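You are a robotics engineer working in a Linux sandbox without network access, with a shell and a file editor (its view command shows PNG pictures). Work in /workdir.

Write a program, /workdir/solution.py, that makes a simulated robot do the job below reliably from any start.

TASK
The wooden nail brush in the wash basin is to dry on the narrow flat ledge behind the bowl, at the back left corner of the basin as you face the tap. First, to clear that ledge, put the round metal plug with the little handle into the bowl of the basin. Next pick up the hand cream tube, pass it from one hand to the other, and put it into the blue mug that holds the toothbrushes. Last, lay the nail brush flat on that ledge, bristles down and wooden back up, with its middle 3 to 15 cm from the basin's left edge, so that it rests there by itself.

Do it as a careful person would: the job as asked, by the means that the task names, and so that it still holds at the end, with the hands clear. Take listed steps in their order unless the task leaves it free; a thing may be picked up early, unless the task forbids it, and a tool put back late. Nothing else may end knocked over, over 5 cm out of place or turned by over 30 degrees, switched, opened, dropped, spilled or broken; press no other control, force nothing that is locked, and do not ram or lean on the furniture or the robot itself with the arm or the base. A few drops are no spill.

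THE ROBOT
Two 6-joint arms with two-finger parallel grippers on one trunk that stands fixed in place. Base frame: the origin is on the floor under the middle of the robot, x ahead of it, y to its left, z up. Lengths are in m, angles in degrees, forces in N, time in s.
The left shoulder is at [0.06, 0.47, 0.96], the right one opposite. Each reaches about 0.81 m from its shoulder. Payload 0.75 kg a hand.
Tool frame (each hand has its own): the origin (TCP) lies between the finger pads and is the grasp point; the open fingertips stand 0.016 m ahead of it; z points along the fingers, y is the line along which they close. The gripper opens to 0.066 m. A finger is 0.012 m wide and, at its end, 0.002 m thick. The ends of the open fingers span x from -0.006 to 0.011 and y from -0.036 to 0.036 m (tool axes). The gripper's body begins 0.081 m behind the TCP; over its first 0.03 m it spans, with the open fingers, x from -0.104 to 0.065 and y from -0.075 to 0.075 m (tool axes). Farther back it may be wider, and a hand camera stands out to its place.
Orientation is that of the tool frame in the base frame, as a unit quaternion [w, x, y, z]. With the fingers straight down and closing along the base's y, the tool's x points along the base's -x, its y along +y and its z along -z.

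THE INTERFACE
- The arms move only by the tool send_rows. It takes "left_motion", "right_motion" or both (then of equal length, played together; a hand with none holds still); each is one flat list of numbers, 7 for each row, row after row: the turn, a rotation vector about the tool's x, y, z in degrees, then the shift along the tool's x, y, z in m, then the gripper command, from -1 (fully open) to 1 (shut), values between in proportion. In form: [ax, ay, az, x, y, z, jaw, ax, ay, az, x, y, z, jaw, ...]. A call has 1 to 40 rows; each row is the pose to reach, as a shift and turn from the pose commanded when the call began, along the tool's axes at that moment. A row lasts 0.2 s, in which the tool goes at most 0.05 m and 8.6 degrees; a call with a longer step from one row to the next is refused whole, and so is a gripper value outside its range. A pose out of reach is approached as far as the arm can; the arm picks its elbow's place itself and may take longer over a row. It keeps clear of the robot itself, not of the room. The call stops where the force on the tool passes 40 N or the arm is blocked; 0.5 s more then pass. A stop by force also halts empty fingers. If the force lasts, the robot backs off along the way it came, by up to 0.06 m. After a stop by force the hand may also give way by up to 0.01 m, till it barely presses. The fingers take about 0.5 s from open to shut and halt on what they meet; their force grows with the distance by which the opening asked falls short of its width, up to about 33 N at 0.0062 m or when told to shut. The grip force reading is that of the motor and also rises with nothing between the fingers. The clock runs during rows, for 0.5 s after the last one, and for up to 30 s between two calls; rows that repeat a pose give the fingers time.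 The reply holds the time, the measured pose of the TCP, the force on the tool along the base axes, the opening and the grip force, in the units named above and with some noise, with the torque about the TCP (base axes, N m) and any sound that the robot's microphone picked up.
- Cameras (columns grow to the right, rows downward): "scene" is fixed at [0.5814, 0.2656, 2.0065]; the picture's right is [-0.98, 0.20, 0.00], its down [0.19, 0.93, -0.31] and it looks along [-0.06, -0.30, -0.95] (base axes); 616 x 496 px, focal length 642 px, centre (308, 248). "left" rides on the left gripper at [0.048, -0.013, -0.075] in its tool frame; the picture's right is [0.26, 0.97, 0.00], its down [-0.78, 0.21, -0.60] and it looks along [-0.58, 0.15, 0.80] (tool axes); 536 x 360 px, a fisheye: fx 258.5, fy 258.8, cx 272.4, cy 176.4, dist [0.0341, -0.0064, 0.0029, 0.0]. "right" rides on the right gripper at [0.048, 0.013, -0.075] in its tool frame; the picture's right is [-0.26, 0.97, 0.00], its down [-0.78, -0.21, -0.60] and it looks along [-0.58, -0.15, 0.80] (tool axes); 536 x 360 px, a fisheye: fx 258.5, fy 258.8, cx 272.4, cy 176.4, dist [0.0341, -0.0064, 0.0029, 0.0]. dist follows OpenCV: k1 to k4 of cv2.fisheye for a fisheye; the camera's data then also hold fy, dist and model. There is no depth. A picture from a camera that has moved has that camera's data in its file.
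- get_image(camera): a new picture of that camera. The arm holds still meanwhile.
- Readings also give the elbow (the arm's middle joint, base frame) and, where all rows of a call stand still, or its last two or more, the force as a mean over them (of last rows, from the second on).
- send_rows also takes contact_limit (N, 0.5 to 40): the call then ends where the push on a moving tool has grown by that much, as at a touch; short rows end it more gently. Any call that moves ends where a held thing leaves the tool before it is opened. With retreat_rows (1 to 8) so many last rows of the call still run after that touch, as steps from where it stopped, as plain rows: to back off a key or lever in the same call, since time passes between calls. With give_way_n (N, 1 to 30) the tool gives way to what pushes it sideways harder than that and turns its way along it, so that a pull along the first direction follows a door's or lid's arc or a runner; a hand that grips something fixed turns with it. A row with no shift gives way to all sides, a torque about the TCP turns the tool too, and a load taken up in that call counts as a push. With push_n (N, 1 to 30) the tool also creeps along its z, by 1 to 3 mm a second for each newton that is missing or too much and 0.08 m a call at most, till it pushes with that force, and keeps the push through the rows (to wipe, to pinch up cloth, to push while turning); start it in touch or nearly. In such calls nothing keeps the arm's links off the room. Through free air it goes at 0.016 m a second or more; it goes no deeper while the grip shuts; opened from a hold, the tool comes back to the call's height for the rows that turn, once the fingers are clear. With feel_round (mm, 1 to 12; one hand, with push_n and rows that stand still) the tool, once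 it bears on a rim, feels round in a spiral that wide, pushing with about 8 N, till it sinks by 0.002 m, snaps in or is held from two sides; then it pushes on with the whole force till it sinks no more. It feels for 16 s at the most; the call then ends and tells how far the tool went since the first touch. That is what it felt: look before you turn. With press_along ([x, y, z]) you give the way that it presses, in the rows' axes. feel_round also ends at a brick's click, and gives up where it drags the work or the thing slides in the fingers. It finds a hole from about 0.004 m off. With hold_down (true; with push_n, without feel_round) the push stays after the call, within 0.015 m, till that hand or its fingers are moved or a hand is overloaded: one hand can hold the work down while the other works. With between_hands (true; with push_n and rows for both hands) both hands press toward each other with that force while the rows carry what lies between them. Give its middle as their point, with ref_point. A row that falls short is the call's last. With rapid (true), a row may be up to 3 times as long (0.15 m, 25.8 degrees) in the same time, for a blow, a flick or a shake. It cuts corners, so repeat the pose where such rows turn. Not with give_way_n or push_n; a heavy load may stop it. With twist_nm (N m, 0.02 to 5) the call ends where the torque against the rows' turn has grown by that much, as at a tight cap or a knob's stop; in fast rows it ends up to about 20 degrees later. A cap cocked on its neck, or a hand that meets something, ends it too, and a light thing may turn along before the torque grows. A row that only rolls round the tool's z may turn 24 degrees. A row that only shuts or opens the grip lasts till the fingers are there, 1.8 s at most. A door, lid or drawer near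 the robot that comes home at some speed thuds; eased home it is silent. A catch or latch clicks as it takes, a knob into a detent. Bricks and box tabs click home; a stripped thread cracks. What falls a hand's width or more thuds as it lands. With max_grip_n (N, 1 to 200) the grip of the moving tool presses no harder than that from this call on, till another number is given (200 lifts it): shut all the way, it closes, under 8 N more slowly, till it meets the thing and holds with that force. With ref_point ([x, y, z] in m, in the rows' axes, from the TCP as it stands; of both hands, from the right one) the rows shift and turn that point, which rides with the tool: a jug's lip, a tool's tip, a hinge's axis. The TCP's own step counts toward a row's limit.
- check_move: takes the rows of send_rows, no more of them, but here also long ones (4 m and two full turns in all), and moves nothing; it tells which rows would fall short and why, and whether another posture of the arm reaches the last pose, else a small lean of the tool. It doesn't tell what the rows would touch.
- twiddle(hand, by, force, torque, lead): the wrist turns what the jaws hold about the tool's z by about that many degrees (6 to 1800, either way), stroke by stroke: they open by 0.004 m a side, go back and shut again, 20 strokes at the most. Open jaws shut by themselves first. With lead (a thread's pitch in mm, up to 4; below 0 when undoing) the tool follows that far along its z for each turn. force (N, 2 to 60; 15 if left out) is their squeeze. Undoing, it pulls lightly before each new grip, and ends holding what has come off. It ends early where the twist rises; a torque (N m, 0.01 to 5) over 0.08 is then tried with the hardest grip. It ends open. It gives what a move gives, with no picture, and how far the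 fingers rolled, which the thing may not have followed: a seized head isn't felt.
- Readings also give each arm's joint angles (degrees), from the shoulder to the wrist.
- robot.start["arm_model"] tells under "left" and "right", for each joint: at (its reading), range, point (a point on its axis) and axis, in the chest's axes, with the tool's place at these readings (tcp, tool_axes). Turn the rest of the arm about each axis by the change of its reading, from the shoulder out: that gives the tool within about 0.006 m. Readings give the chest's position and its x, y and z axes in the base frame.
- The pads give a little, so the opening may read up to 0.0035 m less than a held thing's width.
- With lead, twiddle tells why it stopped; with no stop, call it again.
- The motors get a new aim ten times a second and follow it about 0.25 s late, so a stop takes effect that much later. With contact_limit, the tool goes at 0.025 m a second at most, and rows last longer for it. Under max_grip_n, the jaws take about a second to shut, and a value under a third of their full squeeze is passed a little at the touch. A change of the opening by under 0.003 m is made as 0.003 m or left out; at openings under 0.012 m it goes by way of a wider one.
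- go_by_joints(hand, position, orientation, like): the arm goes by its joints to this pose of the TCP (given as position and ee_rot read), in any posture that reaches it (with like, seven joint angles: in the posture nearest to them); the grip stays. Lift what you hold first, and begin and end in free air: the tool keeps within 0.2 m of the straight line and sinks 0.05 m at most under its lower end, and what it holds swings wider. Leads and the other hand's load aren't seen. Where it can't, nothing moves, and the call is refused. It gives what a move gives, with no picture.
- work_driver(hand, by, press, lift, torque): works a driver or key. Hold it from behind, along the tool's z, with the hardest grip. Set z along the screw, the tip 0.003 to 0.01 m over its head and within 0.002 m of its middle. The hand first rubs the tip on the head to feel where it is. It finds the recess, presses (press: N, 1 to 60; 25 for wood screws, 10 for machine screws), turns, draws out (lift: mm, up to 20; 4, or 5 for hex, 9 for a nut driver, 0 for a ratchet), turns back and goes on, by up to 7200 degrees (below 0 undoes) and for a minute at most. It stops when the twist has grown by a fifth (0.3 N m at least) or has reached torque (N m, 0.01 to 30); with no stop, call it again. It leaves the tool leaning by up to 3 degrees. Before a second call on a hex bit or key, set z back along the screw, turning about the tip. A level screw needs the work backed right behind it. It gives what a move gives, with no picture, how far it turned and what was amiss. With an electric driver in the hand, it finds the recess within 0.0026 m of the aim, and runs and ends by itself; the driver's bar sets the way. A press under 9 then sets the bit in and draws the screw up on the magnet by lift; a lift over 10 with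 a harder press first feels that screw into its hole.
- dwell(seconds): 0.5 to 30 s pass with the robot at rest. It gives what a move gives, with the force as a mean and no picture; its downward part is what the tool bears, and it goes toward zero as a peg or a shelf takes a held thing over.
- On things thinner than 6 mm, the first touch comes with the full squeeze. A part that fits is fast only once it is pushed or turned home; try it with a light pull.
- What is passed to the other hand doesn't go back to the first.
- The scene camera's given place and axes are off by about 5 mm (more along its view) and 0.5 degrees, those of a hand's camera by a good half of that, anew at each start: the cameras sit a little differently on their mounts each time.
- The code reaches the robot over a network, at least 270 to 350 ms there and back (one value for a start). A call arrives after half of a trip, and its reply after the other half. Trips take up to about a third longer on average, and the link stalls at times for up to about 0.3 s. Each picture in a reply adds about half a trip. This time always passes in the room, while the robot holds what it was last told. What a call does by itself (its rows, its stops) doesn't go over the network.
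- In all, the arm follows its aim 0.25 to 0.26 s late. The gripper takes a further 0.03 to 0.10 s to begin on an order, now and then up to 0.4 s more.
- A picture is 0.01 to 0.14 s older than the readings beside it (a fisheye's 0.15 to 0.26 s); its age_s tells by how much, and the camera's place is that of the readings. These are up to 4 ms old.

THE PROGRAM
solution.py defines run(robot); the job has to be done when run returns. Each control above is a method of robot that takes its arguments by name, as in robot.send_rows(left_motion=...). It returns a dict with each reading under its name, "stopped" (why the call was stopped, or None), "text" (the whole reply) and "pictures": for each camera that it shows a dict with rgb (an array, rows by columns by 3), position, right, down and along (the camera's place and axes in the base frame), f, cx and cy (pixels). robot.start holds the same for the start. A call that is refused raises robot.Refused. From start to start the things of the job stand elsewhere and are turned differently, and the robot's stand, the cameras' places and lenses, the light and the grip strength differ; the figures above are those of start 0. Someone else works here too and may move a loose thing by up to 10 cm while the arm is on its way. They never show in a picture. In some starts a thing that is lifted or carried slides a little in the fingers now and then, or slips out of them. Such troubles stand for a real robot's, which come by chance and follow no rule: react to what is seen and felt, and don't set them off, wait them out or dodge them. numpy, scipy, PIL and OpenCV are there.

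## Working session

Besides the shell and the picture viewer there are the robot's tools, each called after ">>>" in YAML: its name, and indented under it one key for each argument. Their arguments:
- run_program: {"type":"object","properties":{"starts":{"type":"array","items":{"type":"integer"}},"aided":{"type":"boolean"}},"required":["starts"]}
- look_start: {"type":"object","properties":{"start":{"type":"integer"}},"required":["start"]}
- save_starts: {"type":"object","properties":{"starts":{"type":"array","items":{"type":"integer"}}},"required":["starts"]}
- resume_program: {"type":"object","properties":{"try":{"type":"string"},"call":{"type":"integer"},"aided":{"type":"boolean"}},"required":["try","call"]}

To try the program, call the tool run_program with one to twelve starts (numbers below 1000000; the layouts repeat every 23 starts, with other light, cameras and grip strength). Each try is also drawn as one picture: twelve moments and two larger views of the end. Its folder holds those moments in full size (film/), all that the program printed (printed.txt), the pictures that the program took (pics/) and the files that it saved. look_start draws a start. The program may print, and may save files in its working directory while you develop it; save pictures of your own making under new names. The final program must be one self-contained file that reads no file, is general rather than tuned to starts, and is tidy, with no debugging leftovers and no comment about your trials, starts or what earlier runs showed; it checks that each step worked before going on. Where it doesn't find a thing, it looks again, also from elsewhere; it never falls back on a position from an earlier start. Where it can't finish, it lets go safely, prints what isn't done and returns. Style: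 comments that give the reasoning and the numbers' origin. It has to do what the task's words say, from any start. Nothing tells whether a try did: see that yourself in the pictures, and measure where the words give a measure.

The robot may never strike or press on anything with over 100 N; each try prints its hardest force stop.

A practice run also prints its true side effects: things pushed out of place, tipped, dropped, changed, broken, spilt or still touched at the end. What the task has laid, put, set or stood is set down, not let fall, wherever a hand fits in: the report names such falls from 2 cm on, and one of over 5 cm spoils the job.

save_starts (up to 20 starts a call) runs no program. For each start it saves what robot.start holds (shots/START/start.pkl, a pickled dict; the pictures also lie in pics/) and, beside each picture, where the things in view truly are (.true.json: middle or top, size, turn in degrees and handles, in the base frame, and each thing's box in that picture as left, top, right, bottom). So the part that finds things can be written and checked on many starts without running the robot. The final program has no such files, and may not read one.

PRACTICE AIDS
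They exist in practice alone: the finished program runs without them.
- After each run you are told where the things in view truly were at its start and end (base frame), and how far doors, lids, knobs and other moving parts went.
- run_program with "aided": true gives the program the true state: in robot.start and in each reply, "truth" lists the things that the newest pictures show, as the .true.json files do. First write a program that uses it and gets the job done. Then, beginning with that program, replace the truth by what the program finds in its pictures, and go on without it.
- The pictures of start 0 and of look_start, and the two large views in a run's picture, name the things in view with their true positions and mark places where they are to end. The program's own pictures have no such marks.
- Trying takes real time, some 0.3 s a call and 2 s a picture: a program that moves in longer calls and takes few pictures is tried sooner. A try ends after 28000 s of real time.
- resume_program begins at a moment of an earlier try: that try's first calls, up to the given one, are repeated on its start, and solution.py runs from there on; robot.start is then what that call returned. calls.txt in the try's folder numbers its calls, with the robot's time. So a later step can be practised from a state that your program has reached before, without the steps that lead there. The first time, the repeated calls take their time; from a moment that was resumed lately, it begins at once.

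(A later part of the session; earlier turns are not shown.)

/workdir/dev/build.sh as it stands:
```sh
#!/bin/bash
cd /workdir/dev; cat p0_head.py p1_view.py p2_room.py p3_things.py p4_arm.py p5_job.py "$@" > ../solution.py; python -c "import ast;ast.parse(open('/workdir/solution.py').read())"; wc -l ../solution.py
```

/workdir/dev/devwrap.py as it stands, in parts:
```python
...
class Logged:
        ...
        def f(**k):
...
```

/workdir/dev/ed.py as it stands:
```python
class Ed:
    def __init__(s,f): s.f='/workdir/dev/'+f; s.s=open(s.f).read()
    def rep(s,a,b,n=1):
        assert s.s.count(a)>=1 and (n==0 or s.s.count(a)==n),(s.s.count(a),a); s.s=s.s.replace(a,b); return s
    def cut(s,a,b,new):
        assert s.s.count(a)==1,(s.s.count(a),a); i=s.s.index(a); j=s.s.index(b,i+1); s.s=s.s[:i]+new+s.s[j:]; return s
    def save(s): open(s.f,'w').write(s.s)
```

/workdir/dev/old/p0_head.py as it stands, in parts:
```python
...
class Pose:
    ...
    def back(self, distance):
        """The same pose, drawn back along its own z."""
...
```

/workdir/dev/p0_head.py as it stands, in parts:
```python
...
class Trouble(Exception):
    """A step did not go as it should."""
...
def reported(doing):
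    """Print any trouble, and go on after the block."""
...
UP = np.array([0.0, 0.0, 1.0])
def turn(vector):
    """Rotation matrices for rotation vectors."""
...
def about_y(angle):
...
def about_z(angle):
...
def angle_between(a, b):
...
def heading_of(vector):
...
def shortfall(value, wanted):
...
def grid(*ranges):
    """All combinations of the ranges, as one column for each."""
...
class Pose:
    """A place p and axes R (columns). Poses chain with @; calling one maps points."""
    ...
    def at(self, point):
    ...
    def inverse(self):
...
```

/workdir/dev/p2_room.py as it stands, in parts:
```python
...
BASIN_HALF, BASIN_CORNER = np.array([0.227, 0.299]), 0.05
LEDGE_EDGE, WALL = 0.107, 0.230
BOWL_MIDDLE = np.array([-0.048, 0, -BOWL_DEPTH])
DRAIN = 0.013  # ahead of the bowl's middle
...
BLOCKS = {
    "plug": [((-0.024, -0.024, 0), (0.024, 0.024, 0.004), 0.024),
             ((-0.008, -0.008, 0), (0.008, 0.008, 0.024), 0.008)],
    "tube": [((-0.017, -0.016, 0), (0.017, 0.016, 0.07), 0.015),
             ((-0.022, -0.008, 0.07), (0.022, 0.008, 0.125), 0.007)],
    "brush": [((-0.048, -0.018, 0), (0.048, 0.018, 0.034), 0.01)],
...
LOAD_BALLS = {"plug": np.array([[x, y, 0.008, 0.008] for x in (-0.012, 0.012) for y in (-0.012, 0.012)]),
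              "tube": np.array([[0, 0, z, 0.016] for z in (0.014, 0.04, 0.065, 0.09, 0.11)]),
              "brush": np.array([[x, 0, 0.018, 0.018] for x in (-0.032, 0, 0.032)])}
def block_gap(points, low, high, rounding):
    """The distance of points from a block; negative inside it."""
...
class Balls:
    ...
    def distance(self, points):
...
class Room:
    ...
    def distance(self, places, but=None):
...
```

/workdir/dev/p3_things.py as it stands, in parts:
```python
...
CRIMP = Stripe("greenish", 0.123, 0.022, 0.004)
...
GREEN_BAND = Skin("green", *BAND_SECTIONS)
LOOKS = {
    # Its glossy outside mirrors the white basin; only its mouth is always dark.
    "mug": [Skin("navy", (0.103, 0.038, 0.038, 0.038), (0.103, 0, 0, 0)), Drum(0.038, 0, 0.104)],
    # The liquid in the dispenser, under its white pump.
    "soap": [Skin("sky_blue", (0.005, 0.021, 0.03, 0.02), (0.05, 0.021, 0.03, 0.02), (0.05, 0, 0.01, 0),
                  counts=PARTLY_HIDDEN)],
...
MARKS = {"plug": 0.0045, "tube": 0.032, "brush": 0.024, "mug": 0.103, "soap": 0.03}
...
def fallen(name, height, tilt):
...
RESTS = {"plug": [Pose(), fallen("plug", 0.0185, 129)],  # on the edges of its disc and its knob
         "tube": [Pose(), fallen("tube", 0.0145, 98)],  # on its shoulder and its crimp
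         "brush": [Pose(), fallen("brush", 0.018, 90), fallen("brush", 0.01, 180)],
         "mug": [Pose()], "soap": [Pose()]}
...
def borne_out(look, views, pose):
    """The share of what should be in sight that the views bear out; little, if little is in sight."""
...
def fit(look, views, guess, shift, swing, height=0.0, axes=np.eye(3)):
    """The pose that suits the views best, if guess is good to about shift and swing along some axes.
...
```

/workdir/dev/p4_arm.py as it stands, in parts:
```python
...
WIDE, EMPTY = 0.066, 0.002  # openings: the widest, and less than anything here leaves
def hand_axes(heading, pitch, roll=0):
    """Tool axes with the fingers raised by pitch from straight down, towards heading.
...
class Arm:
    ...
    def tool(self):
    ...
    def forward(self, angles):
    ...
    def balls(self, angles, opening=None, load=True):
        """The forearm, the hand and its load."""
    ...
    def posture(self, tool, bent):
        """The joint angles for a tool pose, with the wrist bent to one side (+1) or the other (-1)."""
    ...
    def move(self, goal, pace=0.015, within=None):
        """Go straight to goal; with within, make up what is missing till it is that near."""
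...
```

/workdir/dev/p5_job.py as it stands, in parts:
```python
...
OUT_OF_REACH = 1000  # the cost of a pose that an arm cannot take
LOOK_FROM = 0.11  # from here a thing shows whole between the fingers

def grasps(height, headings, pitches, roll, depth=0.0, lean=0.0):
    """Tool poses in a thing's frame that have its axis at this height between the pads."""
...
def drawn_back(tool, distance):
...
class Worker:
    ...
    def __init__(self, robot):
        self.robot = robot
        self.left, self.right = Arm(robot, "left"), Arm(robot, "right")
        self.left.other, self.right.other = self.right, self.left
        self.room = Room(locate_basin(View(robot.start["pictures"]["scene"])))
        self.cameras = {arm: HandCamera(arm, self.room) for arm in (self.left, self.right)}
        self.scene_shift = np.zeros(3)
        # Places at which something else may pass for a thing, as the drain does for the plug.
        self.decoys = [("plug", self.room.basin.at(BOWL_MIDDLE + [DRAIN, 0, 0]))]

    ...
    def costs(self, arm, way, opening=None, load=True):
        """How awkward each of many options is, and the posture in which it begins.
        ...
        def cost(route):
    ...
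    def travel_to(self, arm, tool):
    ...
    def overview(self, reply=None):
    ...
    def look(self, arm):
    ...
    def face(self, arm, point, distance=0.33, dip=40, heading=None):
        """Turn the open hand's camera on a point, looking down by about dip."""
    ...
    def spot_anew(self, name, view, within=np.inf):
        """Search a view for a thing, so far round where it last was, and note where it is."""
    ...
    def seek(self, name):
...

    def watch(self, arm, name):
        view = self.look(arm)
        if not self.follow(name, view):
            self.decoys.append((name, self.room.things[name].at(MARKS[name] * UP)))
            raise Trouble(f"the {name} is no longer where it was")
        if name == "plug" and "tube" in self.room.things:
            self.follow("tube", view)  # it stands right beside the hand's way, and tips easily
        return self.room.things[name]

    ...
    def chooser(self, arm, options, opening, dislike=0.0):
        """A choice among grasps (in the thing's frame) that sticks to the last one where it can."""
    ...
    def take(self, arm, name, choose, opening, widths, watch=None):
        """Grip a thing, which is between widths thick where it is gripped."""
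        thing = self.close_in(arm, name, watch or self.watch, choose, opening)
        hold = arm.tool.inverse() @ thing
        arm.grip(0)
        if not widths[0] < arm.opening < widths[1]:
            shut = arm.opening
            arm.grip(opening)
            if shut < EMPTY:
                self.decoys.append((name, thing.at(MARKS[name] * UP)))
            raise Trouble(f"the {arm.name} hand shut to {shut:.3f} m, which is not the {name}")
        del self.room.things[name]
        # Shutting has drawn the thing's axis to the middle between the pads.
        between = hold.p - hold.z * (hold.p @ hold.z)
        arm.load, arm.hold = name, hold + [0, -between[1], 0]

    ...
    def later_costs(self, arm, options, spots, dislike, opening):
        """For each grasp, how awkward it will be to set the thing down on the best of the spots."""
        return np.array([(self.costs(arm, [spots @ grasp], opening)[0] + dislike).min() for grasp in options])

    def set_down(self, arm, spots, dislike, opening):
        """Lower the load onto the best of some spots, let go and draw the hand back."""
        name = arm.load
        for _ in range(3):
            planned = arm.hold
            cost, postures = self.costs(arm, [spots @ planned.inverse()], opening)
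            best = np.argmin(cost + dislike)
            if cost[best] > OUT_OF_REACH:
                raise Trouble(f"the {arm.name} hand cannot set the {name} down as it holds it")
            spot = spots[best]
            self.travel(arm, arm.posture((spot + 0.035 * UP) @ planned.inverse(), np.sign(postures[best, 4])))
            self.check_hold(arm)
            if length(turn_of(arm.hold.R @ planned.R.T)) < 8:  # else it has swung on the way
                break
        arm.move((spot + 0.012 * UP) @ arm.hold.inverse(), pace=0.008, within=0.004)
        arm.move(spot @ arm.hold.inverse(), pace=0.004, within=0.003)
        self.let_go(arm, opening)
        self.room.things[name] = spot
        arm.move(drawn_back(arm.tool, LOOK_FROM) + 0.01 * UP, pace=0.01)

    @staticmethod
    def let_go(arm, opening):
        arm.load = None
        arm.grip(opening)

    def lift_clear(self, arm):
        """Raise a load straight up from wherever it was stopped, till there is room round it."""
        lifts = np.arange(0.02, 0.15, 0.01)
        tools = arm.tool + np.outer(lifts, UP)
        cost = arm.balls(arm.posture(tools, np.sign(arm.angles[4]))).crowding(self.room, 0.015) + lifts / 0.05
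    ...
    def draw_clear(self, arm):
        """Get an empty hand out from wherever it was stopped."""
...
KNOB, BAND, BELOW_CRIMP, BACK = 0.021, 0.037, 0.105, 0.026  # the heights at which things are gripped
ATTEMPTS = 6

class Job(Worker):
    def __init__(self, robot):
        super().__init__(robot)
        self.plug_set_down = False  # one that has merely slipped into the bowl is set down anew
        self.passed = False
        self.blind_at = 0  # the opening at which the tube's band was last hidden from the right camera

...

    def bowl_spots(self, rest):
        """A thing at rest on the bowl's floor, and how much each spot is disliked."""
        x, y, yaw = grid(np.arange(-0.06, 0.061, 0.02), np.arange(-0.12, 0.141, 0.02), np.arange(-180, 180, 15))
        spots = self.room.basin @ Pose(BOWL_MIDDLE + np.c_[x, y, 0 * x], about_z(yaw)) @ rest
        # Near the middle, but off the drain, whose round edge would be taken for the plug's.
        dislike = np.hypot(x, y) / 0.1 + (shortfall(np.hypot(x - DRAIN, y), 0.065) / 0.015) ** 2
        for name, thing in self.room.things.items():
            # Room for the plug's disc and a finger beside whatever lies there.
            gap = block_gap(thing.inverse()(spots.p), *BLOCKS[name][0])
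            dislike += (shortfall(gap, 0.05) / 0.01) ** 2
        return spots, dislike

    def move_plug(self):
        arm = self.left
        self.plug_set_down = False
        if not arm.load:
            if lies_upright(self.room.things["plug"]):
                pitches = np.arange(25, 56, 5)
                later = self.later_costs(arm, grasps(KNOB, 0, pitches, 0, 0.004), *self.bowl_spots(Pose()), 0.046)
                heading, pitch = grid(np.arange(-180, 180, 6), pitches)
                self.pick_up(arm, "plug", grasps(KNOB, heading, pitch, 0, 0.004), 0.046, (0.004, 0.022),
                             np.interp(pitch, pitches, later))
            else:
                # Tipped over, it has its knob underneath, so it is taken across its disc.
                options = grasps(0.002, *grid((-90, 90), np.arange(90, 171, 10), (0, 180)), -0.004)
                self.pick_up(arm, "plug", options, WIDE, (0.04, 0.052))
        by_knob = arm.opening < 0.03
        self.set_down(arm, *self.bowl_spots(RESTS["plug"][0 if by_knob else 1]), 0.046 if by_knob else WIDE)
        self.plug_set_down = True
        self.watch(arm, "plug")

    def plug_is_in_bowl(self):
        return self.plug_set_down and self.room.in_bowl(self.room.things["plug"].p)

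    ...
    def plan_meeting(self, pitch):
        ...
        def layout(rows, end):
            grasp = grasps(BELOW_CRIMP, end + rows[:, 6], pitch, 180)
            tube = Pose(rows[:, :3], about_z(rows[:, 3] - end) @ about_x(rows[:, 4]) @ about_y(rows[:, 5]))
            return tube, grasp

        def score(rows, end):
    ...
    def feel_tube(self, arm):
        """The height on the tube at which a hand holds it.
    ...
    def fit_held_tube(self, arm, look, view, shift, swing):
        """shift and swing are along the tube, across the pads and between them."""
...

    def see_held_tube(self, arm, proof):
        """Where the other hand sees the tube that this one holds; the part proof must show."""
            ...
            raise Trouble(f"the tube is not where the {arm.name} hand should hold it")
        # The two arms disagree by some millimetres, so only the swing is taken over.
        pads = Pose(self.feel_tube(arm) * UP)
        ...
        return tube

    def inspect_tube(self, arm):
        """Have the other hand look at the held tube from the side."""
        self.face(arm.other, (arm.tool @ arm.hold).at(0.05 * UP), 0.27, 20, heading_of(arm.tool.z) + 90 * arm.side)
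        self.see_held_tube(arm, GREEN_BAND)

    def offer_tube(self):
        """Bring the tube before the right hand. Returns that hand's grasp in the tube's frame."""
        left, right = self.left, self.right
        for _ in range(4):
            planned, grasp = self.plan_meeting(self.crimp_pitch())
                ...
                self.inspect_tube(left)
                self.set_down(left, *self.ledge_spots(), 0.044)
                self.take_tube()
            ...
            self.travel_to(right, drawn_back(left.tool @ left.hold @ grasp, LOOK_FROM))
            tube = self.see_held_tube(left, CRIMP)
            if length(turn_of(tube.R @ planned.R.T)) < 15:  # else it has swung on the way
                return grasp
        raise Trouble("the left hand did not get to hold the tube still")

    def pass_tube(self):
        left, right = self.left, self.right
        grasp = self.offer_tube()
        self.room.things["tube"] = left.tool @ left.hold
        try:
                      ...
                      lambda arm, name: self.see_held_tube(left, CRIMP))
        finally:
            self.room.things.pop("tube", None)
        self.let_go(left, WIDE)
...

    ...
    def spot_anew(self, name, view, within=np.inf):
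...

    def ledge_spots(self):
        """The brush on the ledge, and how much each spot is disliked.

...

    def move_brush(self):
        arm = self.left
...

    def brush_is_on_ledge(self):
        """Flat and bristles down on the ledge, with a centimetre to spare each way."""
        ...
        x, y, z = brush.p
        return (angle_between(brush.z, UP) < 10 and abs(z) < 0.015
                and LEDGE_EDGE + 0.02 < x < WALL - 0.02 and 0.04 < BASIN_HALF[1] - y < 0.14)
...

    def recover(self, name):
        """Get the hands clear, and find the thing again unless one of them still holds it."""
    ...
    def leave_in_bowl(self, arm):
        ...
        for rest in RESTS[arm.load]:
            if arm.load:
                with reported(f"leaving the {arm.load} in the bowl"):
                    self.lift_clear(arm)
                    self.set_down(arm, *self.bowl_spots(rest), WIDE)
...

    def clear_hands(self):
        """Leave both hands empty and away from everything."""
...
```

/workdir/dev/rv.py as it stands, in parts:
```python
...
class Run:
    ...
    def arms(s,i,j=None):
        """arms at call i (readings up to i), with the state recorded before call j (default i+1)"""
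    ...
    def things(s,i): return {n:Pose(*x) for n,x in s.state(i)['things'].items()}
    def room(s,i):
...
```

```bash
cd /workdir/dev; export OMP_NUM_THREADS=1 OPENBLAS_NUM_THREADS=1; python - <<'E'
from ed import Ed
e=Ed('p5_job.py')
# offered tube, close up
e.cut('''    def see_held_tube(self, arm, proof):''','''        # The two arms disagree''','''    def see_held_tube(self, arm):
        """Where the other hand sees the tube that this one holds, by whichever end is not in the fingers."""
        view = self.look(arm.other)
        tube = self.fit_held_tube(arm, LOOKS["tube"], view, (0.006, 0.004, 0.005), (10, 12, 4))
        if borne_out([CRIMP if self.feel_tube(arm) < 0.08 else GREEN_BAND], [view], tube) < 0.35:
            raise Trouble(f"the tube is not where the {arm.name} hand should hold it")
''')
e.rep('''(arm.tool @ arm.hold).at(0.05 * UP), 0.27, 20, heading_of(arm.tool.z) + 90 * arm.side)
        self.see_held_tube(arm, GREEN_BAND)''','''(arm.tool @ arm.hold).at(0.06 * UP), 0.32, 20, heading_of(arm.tool.z) + 90 * arm.side)
        self.see_held_tube(arm)''')
e.rep('''Returns that hand's grasp in the tube's frame."""
        left, right = self.left, self.right
        for _ in range(4):''','''Returns where that hand sees it, and its grasp in the tube's frame."""
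        left, right = self.left, self.right
        for _ in range(4):''')
e.rep('''self.see_held_tube(left, CRIMP)
            if''','''self.see_held_tube(left)
            if''')
e.rep('''                return grasp
''','''                return tube, grasp
''')
e.cut('''        grasp = self.offer_tube()
''','''        finally:
''','''        offered, grasp = self.offer_tube()

        def watch_crimp(arm, name):
            views = [self.look(arm)]
            tube = fit([CRIMP], views, offered, 0.004, 3, BELOW_CRIMP)
            if borne_out([CRIMP], views, tube) < 0.35:
                raise Trouble("the tube has shifted in the left hand")
            return tube

        self.room.things["tube"] = offered
        try:
            self.take(right, "tube", lambda tube, last: tube @ grasp, 0.044, (0.004, 0.025), watch_crimp)
''')
# lost things are forgotten
e.rep('''            self.decoys.append((name, self.room.things[name].at(MARKS[name] * UP)))
''','''            self.rule_out(name)
''')
e.rep('''    def watch(self, arm, name):
''','''    def rule_out(self, name):
        self.decoys.append((name, self.room.things.pop(name).at(MARKS[name] * UP)))

    def watch(self, arm, name):
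''')
e.rep('''                self.decoys.append((name, thing.at(MARKS[name] * UP)))
''','''                self.rule_out(name)
''')
e.rep('''        self.scene_shift = np.zeros(3)
''','''        self.scene_shift = np.zeros(3)
        self.laid = set()  # the things that were set down where they are; one that fell there is set down anew
''')
e.rep('''        del self.room.things[name]
''','''        del self.room.things[name]
        self.laid.discard(name)
''')
e.rep('''        self.room.things[name] = spot
        arm.move(drawn_back(arm.tool, LOOK_FROM) + 0.01 * UP, pace=0.01)
''','''        # A hand that lies flat in the bowl has to rise as it draws back.
        rises = np.array([0.01, 0.05, 0.09])
        away = drawn_back(arm.tool, LOOK_FROM) + np.outer(rises, UP)
        arm.move(away[np.argmin(self.costs(arm, [away])[0] + rises / 0.02)], pace=0.01)
        self.room.things[name] = spot
        self.laid.add(name)
''')
e.rep('''        self.plug_set_down = False  # one that has merely slipped into the bowl is set down anew
''','')
e.rep('''        self.plug_set_down = False
''','').rep('''        self.plug_set_down = True
''','').rep('''return self.plug_set_down and''','''return "plug" in self.laid and''')
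e.rep('''        return np.array([(self.costs(arm, [spots @ grasp], opening)[0] + dislike).min() for grasp in options])
''','''        some = np.random.default_rng(0).permutation(len(dislike))[:700]
        return np.array([(self.costs(arm, [spots[some] @ grasp], opening)[0] + dislike[some]).min() for grasp in options])
''')
e.cut('''    def bowl_spots(self, rest):''','''    def move_plug(self):''','')
e.rep('''    @staticmethod
    def let_go(''','''    def bowl_spots(self, name, *rests):
        """A thing on the bowl's floor, and how much each spot is disliked; the first rest is liked best."""
        x, y, yaw, rank, flip = grid(np.arange(-0.06, 0.061, 0.02), np.arange(-0.12, 0.141, 0.02),
                                     np.arange(-180, 180, 15), range(len(rests)),
                                     (0,) if all(map(lies_upright, rests)) else (0, 180))
        rests = Pose([rest.p for rest in rests], [rest.R for rest in rests])[rank.astype(int)]
        spots = Pose(BOWL_MIDDLE + np.c_[x, y, 0 * x], about_z(yaw)) @ rests @ Pose(R=about_z(flip))
        spots = self.room.basin @ spots
        body = spots(LOAD_BALLS[name][:, :3])
        # Near the middle, along the bowl, and off the drain, whose round edge would be taken for the plug's.
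        dislike = (np.hypot(x, y) / 0.1 + np.ptp(body @ self.room.basin.x, axis=-1) / 0.04
                   + (shortfall(np.hypot(x - DRAIN, y), 0.065) / 0.015) ** 2)
        for other, thing in self.room.things.items():
            # Room for a finger beside whatever lies there.
            gap = block_gap(thing.inverse()(body), *BLOCKS[other][0]).min(-1) - LOAD_BALLS[name][:, 3].max()
            dislike += (shortfall(gap, 0.03) / 0.01) ** 2
        liked = dislike < dislike.min() + 3
        return spots[liked], (dislike + 6 * rank)[liked]

    @staticmethod
    def let_go(''')
e.rep('''*self.bowl_spots(Pose())''','''*self.bowl_spots("plug", Pose())''')
e.rep('''*self.bowl_spots(RESTS["plug"]''','''*self.bowl_spots("plug", RESTS["plug"]''')
e.cut('''    def move_brush(self):''','''    def brush_is_on_ledge(self):''','''    def brush_tilt(self):
        """How far the brush has rolled about its length, to the nearest quarter turn."""
        brush = self.room.things["brush"]
        return 90 * round(np.arctan2(brush.y[2], brush.z[2]) / (np.pi / 2))

    def take_brush(self, spots, dislike):
        """Take the brush from above, however it lies, in a way that lets it be set down on one of the spots."""
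        tilt = self.brush_tilt()
        # To turn it over, it helps to take it near its end, and maybe with the camera on top.
        ways = (0, 180), np.arange(15, 66, 5), (0, 180) if tilt else (0,), (0, 0.025) if tilt else (0,)

        def options(heading, pitch, roll, offset, depth=0.002, lean=0):
            tools = grasps(0.018 if tilt else BACK, heading, pitch, roll, depth, lean - tilt)
            return tools + np.outer(offset * np.cos(np.radians(heading)), [-1, 0, 0])

        later = self.later_costs(self.left, options(*grid(*ways)), spots, dislike, 0.054)
        # Near the bowl's side, the hand has to lean away from it and to grip less deeply. If no
        # grasp there suits the spots, any will do to fetch the brush to the middle.
        *rest, depth, lean = grid(*ways, (0.002, -0.004), np.arange(-30, 31, 10))
        later = np.repeat(np.minimum(later - later.min(), 25), len(lean) // len(later))
        self.pick_up(self.left, "brush", options(*rest, depth, lean), 0.054, (0.028, 0.044),
                     later + (lean / 10) ** 2 + (depth < 0))

    def tip_brush(self):
        """So near the floor, the hand cannot turn the brush the whole way, only so far that it tips the
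        rest by itself: from its side onto its back, and from its back end over end onto its bristles."""
        if abs(self.brush_tilt()) == 90:
            tipping, as_it_is = [fallen("brush", height, 135) for height in (0.022, 0.03)], RESTS["brush"][1]
        else:
            tipping, as_it_is = [Pose(height * UP, about_y(45)) for height in (0.03, 0.042, 0.054)], RESTS["brush"][2]
        spots = self.bowl_spots("brush", *tipping, as_it_is)
        self.take_brush(*spots)
        self.set_down(self.left, *spots, 0.05)
        self.face(self.left, self.room.things["brush"].p, 0.25, 50)
        if not self.spot_anew("brush", self.look(self.left), within=0.13):
            self.seek("brush")

    def move_brush(self):
        spots = self.ledge_spots()
        if not self.left.load:
            if self.brush_tilt():
                self.tip_brush()
                return
            self.take_brush(*spots)
        self.set_down(self.left, *spots, 0.056)
        self.watch(self.left, "brush")

''')
e.rep('''        return (angle_between(brush.z, UP) < 10 and''','''        return ("brush" in self.laid and angle_between(brush.z, UP) < 10 and''')
e.cut('''    def recover(self, name):''','''    def clear_hands(self):''','''    def recover(self, name, afresh):
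        """Get the hands clear, and find the thing again unless one of them still holds it.

        With afresh, a thing that is still held is left in the bowl, to be gripped anew."""
        for arm in (self.right, self.left):
            if not arm.load:
                self.draw_clear(arm)
        for arm in (self.right, self.left):
            if arm.load:
                self.lift_clear(arm)
                if arm.load == "tube":
                    with reported("inspecting the tube"):
                        self.inspect_tube(arm)
                if afresh:
                    self.leave_in_bowl(arm)
        if name not in (*self.room.things, self.left.load, self.right.load):
            self.seek(name)
        if name == "tube":
            self.spot_anew("mug", self.overview())

    def see_to(self, name, move, is_done):
        """Carry out a step and check it, trying again from wherever things then are."""
        troubled, stuck = name not in self.room.things, 0
        for _ in range(ATTEMPTS):
            with reported(f"moving the {name}"):
                if troubled:
                    stuck = stuck + 1 if self.left.load or self.right.load else 0
                    self.recover(name, afresh=stuck > 1)
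                troubled = True
                if name not in self.room.things or not is_done():
                    move()
                if is_done():
                    return True
                troubled = False
        return False

    def leave_in_bowl(self, arm):
        """Set the load down in the bowl, in whichever way it can rest there."""
        self.set_down(arm, *self.bowl_spots(arm.load, *RESTS[arm.load]), WIDE)

    def let_go_in_bowl(self, arm):
        """Get rid of the load by any means: failing all else, just above the bowl's floor."""
        with reported(f"leaving the {arm.load} in the bowl"):
            self.lift_clear(arm)
            self.leave_in_bowl(arm)
        if arm.load:
            low = self.room.basin.at(BOWL_MIDDLE + [0, 0.06 * arm.side, 0.11])
            self.travel_to(arm, Pose(low, hand_axes(-60 * arm.side, 30)))
            self.let_go(arm, WIDE)

''')
e.rep('''                if arm.load:
                    self.leave_in_bowl(arm)
                self.draw_clear''','''                if arm.load:
                    self.let_go_in_bowl(arm)
                self.draw_clear''')
e.rep('ATTEMPTS = 6','ATTEMPTS = 8')
e.save()
E
./build.sh devwrap.py
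cat > t34.py <<'E'
"""plan test: tipping the brush"""
from rv import *
R=Run('015_start15')
J=Job.__new__(Job); A=R.arms(89); J.left,J.right=A['left'],A['right']; J.room=R.room(90); J.laid=set(); J.left.load=None
class Stop(Exception): pass
def clear(q,op): B=J.left.balls(q,op,load=False); return (J.room.distance(B.places)-B.radii).min()*1000
def pick_up(arm,name,options,opening,widths,dislike):
    b=J.room.things[name]; tool=J.chooser(arm,options,opening,dislike)(b,None); q=arm.posture(tool,1)
    print('  pick pitch %.0f head %.0f camtop %d clear %.0f'%(angle_between(tool.z,-UP),heading_of(tool.z),tool.x[2]>0,clear(q,opening)),q.round(),end=''); arm.load,arm.hold=name,tool.inverse()@J.room.things.pop(name)
def set_down(arm,spots,dislike,opening):
    c,q=J.costs(arm,[spots@arm.hold.inverse()],opening); k=np.argmin(c+dislike); tool=arm.forward(q[k])
    print(' put cost %.1f+%.1f tilt %.0f pitch %.0f clear %.0f'%(c[k],dislike[k],angle_between(spots[k].z,UP),angle_between(tool.z,-UP),clear(q[k],opening)),spots[k].p,q[k].round(),end=''); arm.load=None; raise Stop
J.pick_up=pick_up; J.set_down=set_down
for by in (-.057,.143):
  for rest,x,y,yaw in ((2,.494,.07,0),(2,.46,.1,90),(2,.53,.15,60),(1,.48,.09,30),(1,.5,.12,100),(0,.52,.14,0)):
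    J.room.basin=Pose([.515,by,.812]); J.room.things={'soap':Pose([.688,by+.088,.812]),'mug':Pose([.686,by-.215,.812]),'plug':Pose([.42,by-.02,.706])}
    J.room.things['brush']=Pose([x,by+y,.706],about_z(yaw))@RESTS['brush'][rest]; t=time.time(); print(by,rest,yaw,end='')
    try: J.move_brush()
    except Stop: pass
    print(' %.1fs'%(time.time()-t))
E
python t34.py
```

```text
1691 ../solution.py
-0.057 2 0  pick pitch 40 head -0 camtop 0 clear 3 [-58.  61.  64.  52.  44. -94.] put cost 25.1+20.2 tilt 180 pitch 40 clear 3 [0.407 0.023 0.74 ] [-38.  53.  81. -58.  44. 110.] 0.4s
-0.057 2 90  pick pitch 40 head -90 camtop 0 clear 3 [-37.  55.  78. -60.  36. 100.] put cost 25.6+20.1 tilt 180 pitch 40 clear 3 [0.527 0.043 0.74 ] [-35.  60.  67. -52.  31.  81.] 0.4s
-0.057 2 60  pick pitch 18 head -87 camtop 0 clear -4 [-34.  62.  54. -18.  54.  96.] put cost 37.8+18.9 tilt 180 pitch 18 clear -4 [0.427 0.023 0.74 ] [-50.  53.  73.  -4.  36.  44.] 0.5s
-0.057 1 30  pick pitch 27 head 10 camtop 0 clear -2 [ -56.   61.   59.   31.   53. -106.] put cost 1.6+7.5 tilt 135 pitch 42 clear 6 [ 0.544 -0.037  0.753] [-48.  60.  63.  21.  16.  32.] 0.3s
-0.057 1 100  pick pitch 20 head -80 camtop 0 clear 3 [-39.  58.  63. -18.  45.  52.] put cost 1.4+8.2 tilt 135 pitch 48 clear 4 [ 0.399 -0.012  0.753] [-42.  52.  85. -80.  36.  45.] 0.6s
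-0.057 0 0  pick pitch 45 head 0 camtop 0 clear 7 [ -50.   56.   77.   69.   36. -105.] put cost 12.8+0.3 tilt 0 pitch 45 clear 14 [0.673 0.132 0.812] [-24.  57.  50. -33.  35.  47.] 0.1s
0.143 2 0  pick pitch 40 head -0 camtop 0 clear 3 [ -40.   43.  107.   95.   25. -129.] put cost 24.3+18.7 tilt 180 pitch 40 clear 3 [0.507 0.083 0.74 ] [-30.  58.  72. -55.  43. 100.] 1.1s
0.143 2 90  pick pitch 40 head -90 camtop 0 clear 3 [-14.  44. 104. -66.  43. 131.] put cost 24.3+18.7 tilt 180 pitch 40 clear 3 [0.507 0.083 0.74 ] [-30.  58.  72. -55.  43. 100.] 1.2s
0.143 2 60  pick pitch 40 head 60 camtop 1 clear 3 [-39.  56.  77.  45.  63.  54.] put cost 2.8+12.6 tilt 45 pitch 95 clear 10 [0.447 0.083 0.76 ] [ -25.   63.   91. -115.   84.  156.] 1.3s
0.143 1 30  pick pitch 30 head 30 camtop 0 clear 4 [ -43.   43.  101.   50.   39. -114.] put cost 1.9+7.4 tilt 135 pitch 52 clear 4 [0.503 0.047 0.753] [-51.  49.  96. 123.  25. -79.] 1.3s
0.143 1 100  pick pitch 30 head -80 camtop 0 clear 4 [-15.  43.  99. -51.  35. 107.] put cost 2.2+7.0 tilt 135 pitch 52 clear 4 [0.39  0.223 0.753] [-18.  56.  80. -42.  82.  80.] 1.6s
0.143 0 0  pick pitch 25 head 0 camtop 0 clear 7 [-26.  40. 103.  36.  19. -59.] put cost 12.5+0.0 tilt 0 pitch 25 clear 11 [0.673 0.352 0.812] [ -6.  52.  53. -20.  58.  53.] 0.3s
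```

```bash
cd /workdir/dev; export OMP_NUM_THREADS=1 OPENBLAS_NUM_THREADS=1; cat > t35.py <<'E'
from rv import *
R=Run('015_start15')
J=Job.__new__(Job); A=R.arms(89); J.left,J.right=A['left'],A['right']; J.room=R.room(90); J.laid=set(); L=J.left; L.load=None; L.misreading=np.zeros(6)
for by in (-.057,.143):
    J.room.basin=Pose([.515,by,.812]); J.room.things={'soap':Pose([.688,by+.088,.812]),'mug':Pose([.686,by-.215,.812])}
    P=np.arange(30,71,5); print(by,'pitch',P)
    for roll in (0,180):
        opt=lambda p: grasps(.016,0,p,roll,0.0,180)+[-.028,0,0]
        x,y,yaw=grid(np.arange(-.06,.061,.02),np.arange(-.12,.141,.02),np.arange(-180,180,15)); base=J.room.basin@Pose(BOWL_MIDDLE+np.c_[x,y,0*x],about_z(yaw))
        out=[]
        for p in P:
            t=base@RESTS['brush'][2]@opt(p); c=J.costs(L,[drawn_back(t,k) for k in (.11,.04,0)],.05)[0]; k=np.argmin(c); out.append('%5.1f(%4d,%2d)'%(min(c[k],99),yaw[k],(c<c[k]+4).sum()*100/len(c)))
        print(' roll',roll,'pick  ',' '.join(out))
        for h in (.032,.044,.056,.068):
            out=[]
            for p in P:
                c=J.costs(L,[base@Pose(h*UP,about_y(50))@opt(p)],.05)[0]; k=np.argmin(c); out.append('%5.1f(%4d,%2d)'%(min(c[k],99),yaw[k],(c<c[k]+4).sum()*100/len(c)))
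            print('    put h%.3f'%h,' '.join(out))
E
python t35.py
```

```text
-0.057 pitch [30 35 40 45 50 55 60 65 70]
 roll 0 pick     3.0( -15,11)   1.8( -15,10)   0.9( -15, 7)   0.9( -90, 4)   0.9( -75, 2)   1.8( -75, 1)   7.3( -75, 1)  18.7( -75, 0)  47.9( -75, 0)
    put h0.032  99.0( -30, 0)  99.0( -60, 0)  99.0( -60, 0)  99.0( -60, 0)  78.0( -60, 0)  41.5( -75, 1)  18.5( -75, 3)   5.1( -75, 5)   0.4( -15, 7)
    put h0.044  99.0( -30, 0)  99.0( -60, 0)  99.0( -60, 0)  68.9( -60, 0)  36.9( -75, 1)  16.7( -75, 3)   4.4( -75, 4)   0.5( -75, 8)   0.3( -15, 9)
    put h0.056  99.0( -60, 0)  99.0( -60, 0)  58.7( -60, 0)  31.7( -75, 0)  14.3( -75, 2)   3.7( -75, 3)   0.6( -90, 8)   0.3( -90,10)   0.2( -90,10)
    put h0.068  86.2( -60, 0)  47.9( -75, 0)  26.1( -75, 0)  11.4( -75, 1)   2.8( -75, 3)   0.6( -75, 6)   0.3( -90,10)   0.2( -90,11)   0.2( -90,12)
 roll 180 pick     3.2( -75, 4)   2.1( -75, 4)   1.5( -90, 2)   5.0( -75, 1)  18.9( -90, 1)  46.6( -60, 1)  91.5( -75, 0)  99.0( -60, 0)  99.0( -60, 0)
    put h0.032  99.0( -15, 0)  99.0( -75, 0)  27.6( -60, 0)   7.6( -60, 0)   2.1( -75, 0)   1.4( -75, 1)   1.1( -90, 3)   0.8( -90, 8)   0.4(   0,12)
    put h0.044  99.0( -75, 0)  48.5( -75, 0)   5.7( -60, 0)   2.2( -75, 0)   1.5( -75, 1)   1.2( -90, 3)   0.9( -30, 5)   0.5(   0,11)   0.3(   0,14)
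    put h0.056  43.3( -75, 0)   4.9( -75, 0)   2.3( -75, 0)   1.8( -75, 1)   1.2( -90, 2)   1.0( -90, 4)   0.6(   0, 9)   0.4(   0,15)   0.2(   0,17)
    put h0.068  13.1( -75, 0)   2.7( -75, 0)   2.0( -75, 0)   1.5( -90, 2)   1.1( -90, 3)   0.9( -90, 9)   0.5(   0,14)   0.3(   0,18)   0.2(   0,20)
0.143 pitch [30 35 40 45 50 55 60 65 70]
 roll 0 pick     2.9(  15,33)   1.7(   0,28)   0.8(   0,21)   0.4(  30,15)   0.4(  45,10)   1.2(  45, 7)   6.7(  45, 6)  17.9(-105, 4)  34.8( -90, 1)
    put h0.032  99.0( -60, 0)  99.0( -60, 1)  99.0( -60, 2)  99.0( -75, 4)  76.4( -75, 6)  40.7( -75, 8)  18.1( -90,11)   4.7(  30,16)   0.2(  30,20)
    put h0.044  99.0( -60, 1)  99.0( -60, 2)  99.0( -75, 4)  67.0( -75, 5)  36.0( -75, 7)  16.2( -90,10)   4.1(  30,14)   0.2(  30,21)   0.2(  30,24)
    put h0.056  99.0( -60, 2)  91.4( -60, 3)  56.6( -75, 5)  30.8( -75, 6)  13.7( -90, 9)   3.2( -90,12)   0.2(  30,20)   0.2(  30,23)   0.2(  45,25)
    put h0.068  73.2( -60, 3)  45.4( -75, 4)  25.1( -75, 6)  10.9( -90, 8)   2.2( -90,11)   0.2(  30,17)   0.2(  30,23)   0.2(  45,25)   0.2(  60,27)
 roll 180 pick     3.0( -90,20)   1.8(-105,16)   0.9(-105,10)   4.2( -90, 9)  17.9( -75, 8)  45.7( -75, 6)  90.4( -75, 5)  99.0( -75, 4)  99.0( -60, 3)
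    put h0.032  68.9( -75, 0)  28.1( -90, 1)  13.5( -90, 2)   5.1(-105, 4)   1.1(  45, 6)   0.8(  45, 8)   0.7(  45,11)   0.5(  30,20)   0.4(   0,28)
    put h0.044  23.3( -75, 1)   8.7( -90, 2)   2.9(-105, 4)   1.1(  45, 5)   0.9(  45, 7)   0.7(  45,10)   0.6(  30,15)   0.4(  15,25)   0.3(  15,31)
    put h0.056   5.0( -90, 2)   1.7(-105, 3)   1.3(  45, 5)   0.9(  45, 6)   0.8(  45, 9)   0.7(  45,12)   0.5(  30,21)   0.4(   0,30)   0.2(   0,34)
    put h0.068   1.6(-105, 3)   1.4(-105, 4)   1.0(  45, 6)   0.9(  45, 8)   0.7(  45,11)   0.6(  30,18)   0.4(  15,27)   0.3(   0,33)   0.2(   0,39)
```

```bash
cd /workdir/dev; export OMP_NUM_THREADS=1 OPENBLAS_NUM_THREADS=1; cat > t35.py <<'E'
from rv import *
R=Run('015_start15')
J=Job.__new__(Job); A=R.arms(89); J.left,J.right=A['left'],A['right']; J.room=R.room(90); J.laid=set(); L=J.left; L.load=None; L.misreading=np.zeros(6)
for by in (-.057,.143):
    J.room.basin=Pose([.515,by,.812]); J.room.things={'soap':Pose([.688,by+.088,.812]),'mug':Pose([.686,by-.215,.812])}
    P=np.arange(15,56,5); print(by,'pitch',P); base,dis=J.ledge_spots(); yaw=heading_of(base.x)
    for roll in (0,180):
      for off in (0,.025):
        opt=lambda p: grasps(.018,0,p,roll,0.0,180)+[-off,0,0]
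        for h,tilt in ((.03,45),(.04,50),(.024,35)):
            out=[]
            for p in P:
                t=base@Pose(h*UP,about_y(tilt))@opt(p); c,q=J.costs(L,[t],.05); c=c+dis; k=np.argmin(c); out.append('%5.1f(%4d)'%(min(c[k],99),yaw[k]))
                if p==40: qq=q[k].round()
            print(roll,off,'h%.3f'%h,tilt,' '.join(out),qq)
E
python t35.py
```

```text
-0.057 pitch [15 20 25 30 35 40 45 50 55]
0 0 h0.030 45  99.0( -29)  99.0( -29)  99.0( -29)  99.0(  -9)  99.0(  -9)  50.2(   0)  18.1(   0)   6.6(   0)   3.6(  -9) [-37.  66.  64. 134.  57.  33.]
0 0 h0.040 50  99.0( -29)  99.0( -40)  99.0(  -9)  77.3(   0)  33.5(   0)  11.3(   0)   4.1(  -9)   3.0(  -9)   2.8(   0) [-37.  62.  67. 130.  51.  37.]
0 0 h0.024 35  99.0( -29)  99.0( -29)  99.0( -29)  99.0( -29)  99.0( -29)  99.0(  -9)  99.0(   0)  55.5(   0)  18.6(   0) [-32.  68.  69. 157.  65.  16.]
0 0.025 h0.030 45  99.0( -29)  99.0( -40)  99.0(  -9)  46.6(   0)  16.1(   0)   5.7(   0)   3.4(   9)   3.1(   0)   2.7(   0) [-40.  63.  66. 131.  58.  36.]
0 0.025 h0.040 50  99.0(  -9)  87.7(  -9)  30.6(   0)  10.2(   0)   3.9(  -9)   3.1(   0)   2.7(   0)   2.6(   0)   2.5(   0) [-38.  58.  71. 129.  52.  37.]
0 0.025 h0.024 35  99.0( -29)  99.0( -29)  99.0( -29)  99.0( -40)  99.0(  -9)  56.4(   0)  16.7(   0)   7.1(   0)   4.4(   9) [-38.  67.  67. 140.  69.  28.]
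180 0 h0.030 45  99.0( -29)  99.0( -29)  99.0( -40)  99.0( -40)  39.3(   0)  16.5(   0)   7.5(   0)   3.6(   0)   2.9(   0) [ -39.   67.   60.  131.   55. -143.]
180 0 h0.040 50  99.0( -29)  99.0( -40)  85.8(   0)  24.1(   0)  10.1(   0)   4.1(   0)   3.2(   0)   2.8(   0)   2.2( -50) [ -37.   61.   67.  129.   51. -143.]
180 0 h0.024 35  99.0( -29)  99.0( -29)  99.0( -29)  99.0( -29)  99.0( -40)  99.0( -40)  46.0(   0)  17.3(   0)   8.6(   0) [ -23.   68.   69. -162.   63.  167.]
180 0.025 h0.030 45  99.0( -29)  99.0( -40)  46.5(  -9)  11.2(   0)   5.5(   0)   3.2(   0)   3.0(   0)   2.9(   0)   2.7(   0) [ -38.   61.   70.  133.   58. -147.]
180 0.025 h0.040 50  99.0( -40)  18.5(   0)   5.6(   0)   3.4(   0)   3.1(   0)   3.0(   0)   2.8(   9)   2.4( -40)   2.1( -40) [ -38.   57.   71.  129.   52. -142.]
180 0.025 h0.024 35  99.0( -29)  99.0( -29)  99.0( -29)  99.0( -40)  99.0(   0)  21.2(   0)   8.0(   0)   4.7(   0)   3.0(   0) [ -38.   66.   68.  140.   69. -152.]
0.143 pitch [15 20 25 30 35 40 45 50 55]
0 0 h0.030 45  99.0( -19)  99.0(   0)  99.0(   0)  99.0(   0)  86.3(   9)  40.8(   9)  16.0(   9)   5.9(   9)   2.5(  19) [-22.  56.  89. 145.  65.  20.]
0 0 h0.040 50  99.0(   0)  99.0(   0)  99.0(   0)  68.2(   0)  31.9(   9)  12.0(   0)   3.8(   9)   2.3(  19)   1.6(  29) [-18.  50.  94. 158.  57.  12.]
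0 0 h0.024 35  99.0(  -9)  99.0(  -9)  99.0( -19)  99.0(   0)  99.0(   9)  99.0(   9)  87.9(   9)  40.7(   9)  15.1(   9) [-22.  62.  84. 149.  76.  17.]
0 0.025 h0.030 45  99.0(   9)  99.0(   9)  72.2(   9)  34.1(   9)  13.0(   9)   4.5(   9)   2.4(  19)   1.6(  29)   1.4(  40) [-23.  52.  94. 144.  66.  20.]
0 0.025 h0.040 50  99.0(   9)  62.6(   9)  28.5(   9)  10.6(   9)   3.7(   9)   2.3(  19)   1.5(  29)   1.3(  40)   1.4(  29) [-24.  50.  90. 128.  62.  31.]
0 0.025 h0.024 35  99.0(  -9)  99.0( -19)  99.0(   9)  99.0(   9)  68.1(   9)  31.0(   9)  11.6(   9)   4.1(   9)   2.4(  19) [-23.  58.  90. 148.  78.  17.]
180 0 h0.030 45  99.0( -19)  99.0(   9)  82.1(   9)  46.7(   9)  25.3(   9)  13.1(   9)   7.0(   9)   3.8(  19)   2.7(  29) [ -22.   55.   89.  144.   65. -160.]
180 0 h0.040 50  99.0(   9)  65.4(   9)  36.7(   9)  19.5(   9)  10.2(   9)   5.0(   9)   3.1(  19)   2.1(  29)   1.7(  29) [ -20.   50.   93.  145.   58. -160.]
180 0 h0.024 35  99.0(  -9)  99.0(  -9)  99.0( -19)  99.0(   9)  84.8(   9)  46.3(   9)  24.5(   9)  12.4(   9)   6.4(   9) [ -22.   61.   85.  148.   76. -162.]
180 0.025 h0.030 45  48.8(   9)  26.1(   9)  13.2(   9)   6.6(   9)   3.6(  19)   2.6(  29)   2.1(  29)   1.5(  40)   1.4(  40) [ -27.   56.   82.  119.   73. -144.]
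180 0.025 h0.040 50  21.3(   9)  10.7(   9)   5.6(   9)   3.3(  19)   2.2(  29)   1.9(  40)   1.4(  40)   1.6(  40)   1.6(  29) [ -27.   55.   76.  106.   73. -133.]
180 0.025 h0.024 35  99.0(  -9)  99.0( -29)  46.7(   9)  24.4(   9)  12.3(   9)   6.2(   9)   3.5(  19)   2.8(  19)   2.1(  29) [ -23.   57.   91.  147.   78. -163.]
```

```bash
cd /workdir/dev; export OMP_NUM_THREADS=1 OPENBLAS_NUM_THREADS=1; python - <<'E'
from ed import Ed
e=Ed('p5_job.py')
e.cut('''    def bowl_spots(self, name, *rests):''','''    @staticmethod
    def let_go(''','''    def spots(self, name, places, dislike, rests):
        """A thing at some places in the basin's frame, turned every way and in any of some rests, and
        how much each of these spots is disliked. The first rest is liked best."""
        flips = (0,) if all(map(lies_upright, rests)) else (0, 180)
        place, rank, yaw, flip = grid(range(len(places)), range(len(rests)), range(-180, 180, 10), flips).astype(int)
        rests = Pose([rest.p for rest in rests], [rest.R for rest in rests])
        spots = Pose(places[place], about_z(yaw)) @ rests[rank] @ Pose(R=about_z(flip))
        body, radius = spots(LOAD_BALLS[name][:, :3]), LOAD_BALLS[name][:, 3].max()
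        dislike = dislike(spots.p, body[..., 0].min(-1) - radius, body[..., 0].max(-1) + radius)
        for other, thing in self.room.things.items():
            # Room for a finger beside whatever lies there.
            gap = block_gap((thing.inverse() @ self.room.basin)(body), *BLOCKS[other][0]).min(-1) - radius
            dislike += (shortfall(gap, 0.03) / 0.01) ** 2
        liked = dislike < dislike.min() + 4
        return self.room.basin @ spots[liked], (dislike + 4 * rank)[liked]

    def bowl_spots(self, name, *rests):
        def dislike(place, front, back):
            # Near the middle, along the bowl, and off the drain, whose round edge would be taken for the plug's.
            x, y, _ = (place - BOWL_MIDDLE).T
            return np.hypot(x, y) / 0.1 + (back - front) / 0.04 + (shortfall(np.hypot(x - DRAIN, y), 0.065) / 0.015) ** 2

        x, y = grid(np.arange(-0.06, 0.061, 0.02), np.arange(-0.12, 0.141, 0.02))
        return self.spots(name, BOWL_MIDDLE + np.c_[x, y, 0 * x], dislike, rests)

    def ledge_spots(self, name, *rests):
        def dislike(place, front, back):
            # The brush is to lie 3 to 15 cm from the left edge, so 9 cm leaves most room for error.
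            tight = np.hypot(shortfall(front, LEDGE_EDGE + 0.01), shortfall(WALL - back, 0.03))
            return (tight / 0.015) ** 2 + ((BASIN_HALF[1] - place[:, 1] - 0.09) / 0.04) ** 2

        x, inset = grid((0.152, 0.158, 0.164), (0.07, 0.09, 0.11))
        return self.spots(name, np.c_[x, BASIN_HALF[1] - inset, 0 * x], dislike, rests)

''')
e.cut('''    def ledge_spots(self):''','''    def brush_tilt(self):''','')
e.rep('''*self.ledge_spots(), 0.044''','''*self.ledge_spots("tube", Pose()), 0.044''')
e.rep('''spots = self.ledge_spots()
''','''spots = self.ledge_spots("brush", Pose())
''')
e.cut('''        if abs(self.brush_tilt()) == 90:''','''        self.take_brush(*spots)
        self.set_down(self.left, *spots, 0.05)''','''        if abs(self.brush_tilt()) == 90:
            spots = self.bowl_spots("brush", *(fallen("brush", height, 135) for height in (0.022, 0.03)))
        else:
            # This is done on the ledge, where the hand can lie flat with its body over the bowl.
            # The brush would only stay up on its end if raised by over 60 degrees.
            spots = self.ledge_spots("brush", Pose(0.03 * UP, about_y(45)), Pose(0.038 * UP, about_y(50)))
''')
e.rep('''        self.set_down(self.left, *spots, 0.05)
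''','''        self.set_down(self.left, *spots, 0.05)
        self.laid.discard("brush")
''')
e.rep('''self.costs(arm, [spots @ planned.inverse()], opening)
            best = np.argmin(cost + dislike)
            if cost[best] > OUT_OF_REACH:''','''self.costs(arm, [spots @ planned.inverse()], opening, load=False)
            best = np.argmin(cost + dislike)
            if cost[best] > BLOCKED:''')
e.rep('''LOOK_FROM = 0.11''','''BLOCKED = 25  # the cost of one in which the hand would be some millimetres inside something
LOOK_FROM = 0.11''')
e.rep('''later.min(), 25)''','''later.min(), BLOCKED)''')
e.rep('''        # To turn it over, it helps to take it near its end, and maybe with the camera on top.
        ways = (0, 180), np.arange(15, 66, 5), (0, 180) if tilt else (0,), (0, 0.025) if tilt else (0,)

        def options(heading, pitch, roll, offset, depth=0.002, lean=0):
            tools = grasps(0.018 if tilt else BACK, heading, pitch, roll, depth, lean - tilt)
''','''        ways = (0, 180), np.arange(15, 61, 5), (0, 0.022) if tilt else (0,)  # to turn it over, take it near its end

        def options(heading, pitch, offset, depth=0.002, lean=0):
            tools = grasps(0.018 if tilt else BACK, heading, pitch, 0, depth, lean - tilt)
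''')
e.save()
E
./build.sh devwrap.py; sed -i 's/arm.hold.inverse()\],opening)/arm.hold.inverse()],opening,load=False)/' t34.py; python t34.py
```

```text
1698 ../solution.py
-0.057 2 0  pick pitch 40 head -0 camtop 0 clear 3 [-58.  62.  63.  52.  44. -93.] put cost 4.0+0.4 tilt 45 pitch 95 clear 5 [0.667 0.132 0.842] [-40.  63.  66. 131.  58.  36.] 0.3s
-0.057 2 90  pick pitch 40 head -90 camtop 0 clear 3 [-37.  55.  78. -60.  36. 100.] put cost 8.7+4.1 tilt 50 pitch 90 clear 2 [0.667 0.152 0.85 ] [-37.  62.  67. 130.  52.  37.] 0.3s
-0.057 2 60  pick pitch 18 head -87 camtop 0 clear -4 [-34.  62.  54. -18.  54.  96.] put cost 1009.5+4.3 tilt 50 pitch 114 clear -59 [0.667 0.172 0.85 ] [-28.  72.  65. 173.  72.  12.] 0.3s
-0.057 1 30  pick pitch 31 head 13 camtop 0 clear -1 [ -57.   62.   58.   37.   55. -111.] put cost 1.1+6.5 tilt 135 pitch 45 clear 7 [ 0.543 -0.031  0.753] [-52.  62.  62.  52.  24. -15.] 0.2s
-0.057 1 100  pick pitch 20 head -80 camtop 0 clear 3 [-39.  58.  63. -18.  45.  52.] put cost 1.4+7.1 tilt 135 pitch 48 clear 4 [ 0.399 -0.012  0.753] [-42.  52.  85. -80.  36.  45.] 0.3s
-0.057 0 0  pick pitch 40 head 0 camtop 0 clear 7 [-49.  55.  75.  57.  36. -93.] put cost 0.6+0.2 tilt 0 pitch 40 clear 12 [0.673 0.152 0.812] [-27.  54.  54.  -4.  32.   6.] 0.1s
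0.143 2 0  pick pitch 40 head -0 camtop 0 clear 3 [ -42.   42.  111.   99.   26. -134.] put cost 2.3+0.4 tilt 45 pitch 95 clear 8 [0.667 0.332 0.842] [-23.  52.  94. 144.  67.  20.] 0.4s
0.143 2 90  pick pitch 35 head 90 camtop 0 clear 2 [ -42.   60.   63.   25.   82. -142.] put cost 1.9+4.1 tilt 50 pitch 95 clear 9 [0.667 0.352 0.85 ] [-21.  50.  96. 146.  66.  18.] 0.5s
0.143 2 60  pick pitch 50 head 60 camtop 0 clear 5 [ -41.   59.   75.   53.   70. -131.] put cost 0.4+0.0 tilt 45 pitch 85 clear 10 [0.667 0.352 0.842] [-27.  52.  84. 111.  64.  41.] 0.4s
0.143 1 30  pick pitch 30 head 30 camtop 0 clear 4 [ -43.   43.  100.   50.   39. -113.] put cost 1.8+6.5 tilt 135 pitch 52 clear 4 [0.542 0.151 0.753] [-43.  47. 102. 119.  30. -82.] 0.6s
0.143 1 100  pick pitch 15 head 100 camtop 0 clear 2 [ -30.   51.   76.   13.   63. -137.] put cost 1.0+5.9 tilt 135 pitch 47 clear 3 [0.504 0.086 0.753] [-52.  50.  90.  88.  29. -43.] 0.7s
0.143 0 0  pick pitch 20 head 0 camtop 0 clear 7 [-25.  40.  99.  21.  24. -43.] put cost 0.6+0.1 tilt 0 pitch 20 clear 11 [0.667 0.352 0.812] [ -7.  53.  50. -15.  64.  48.] 0.2s
```

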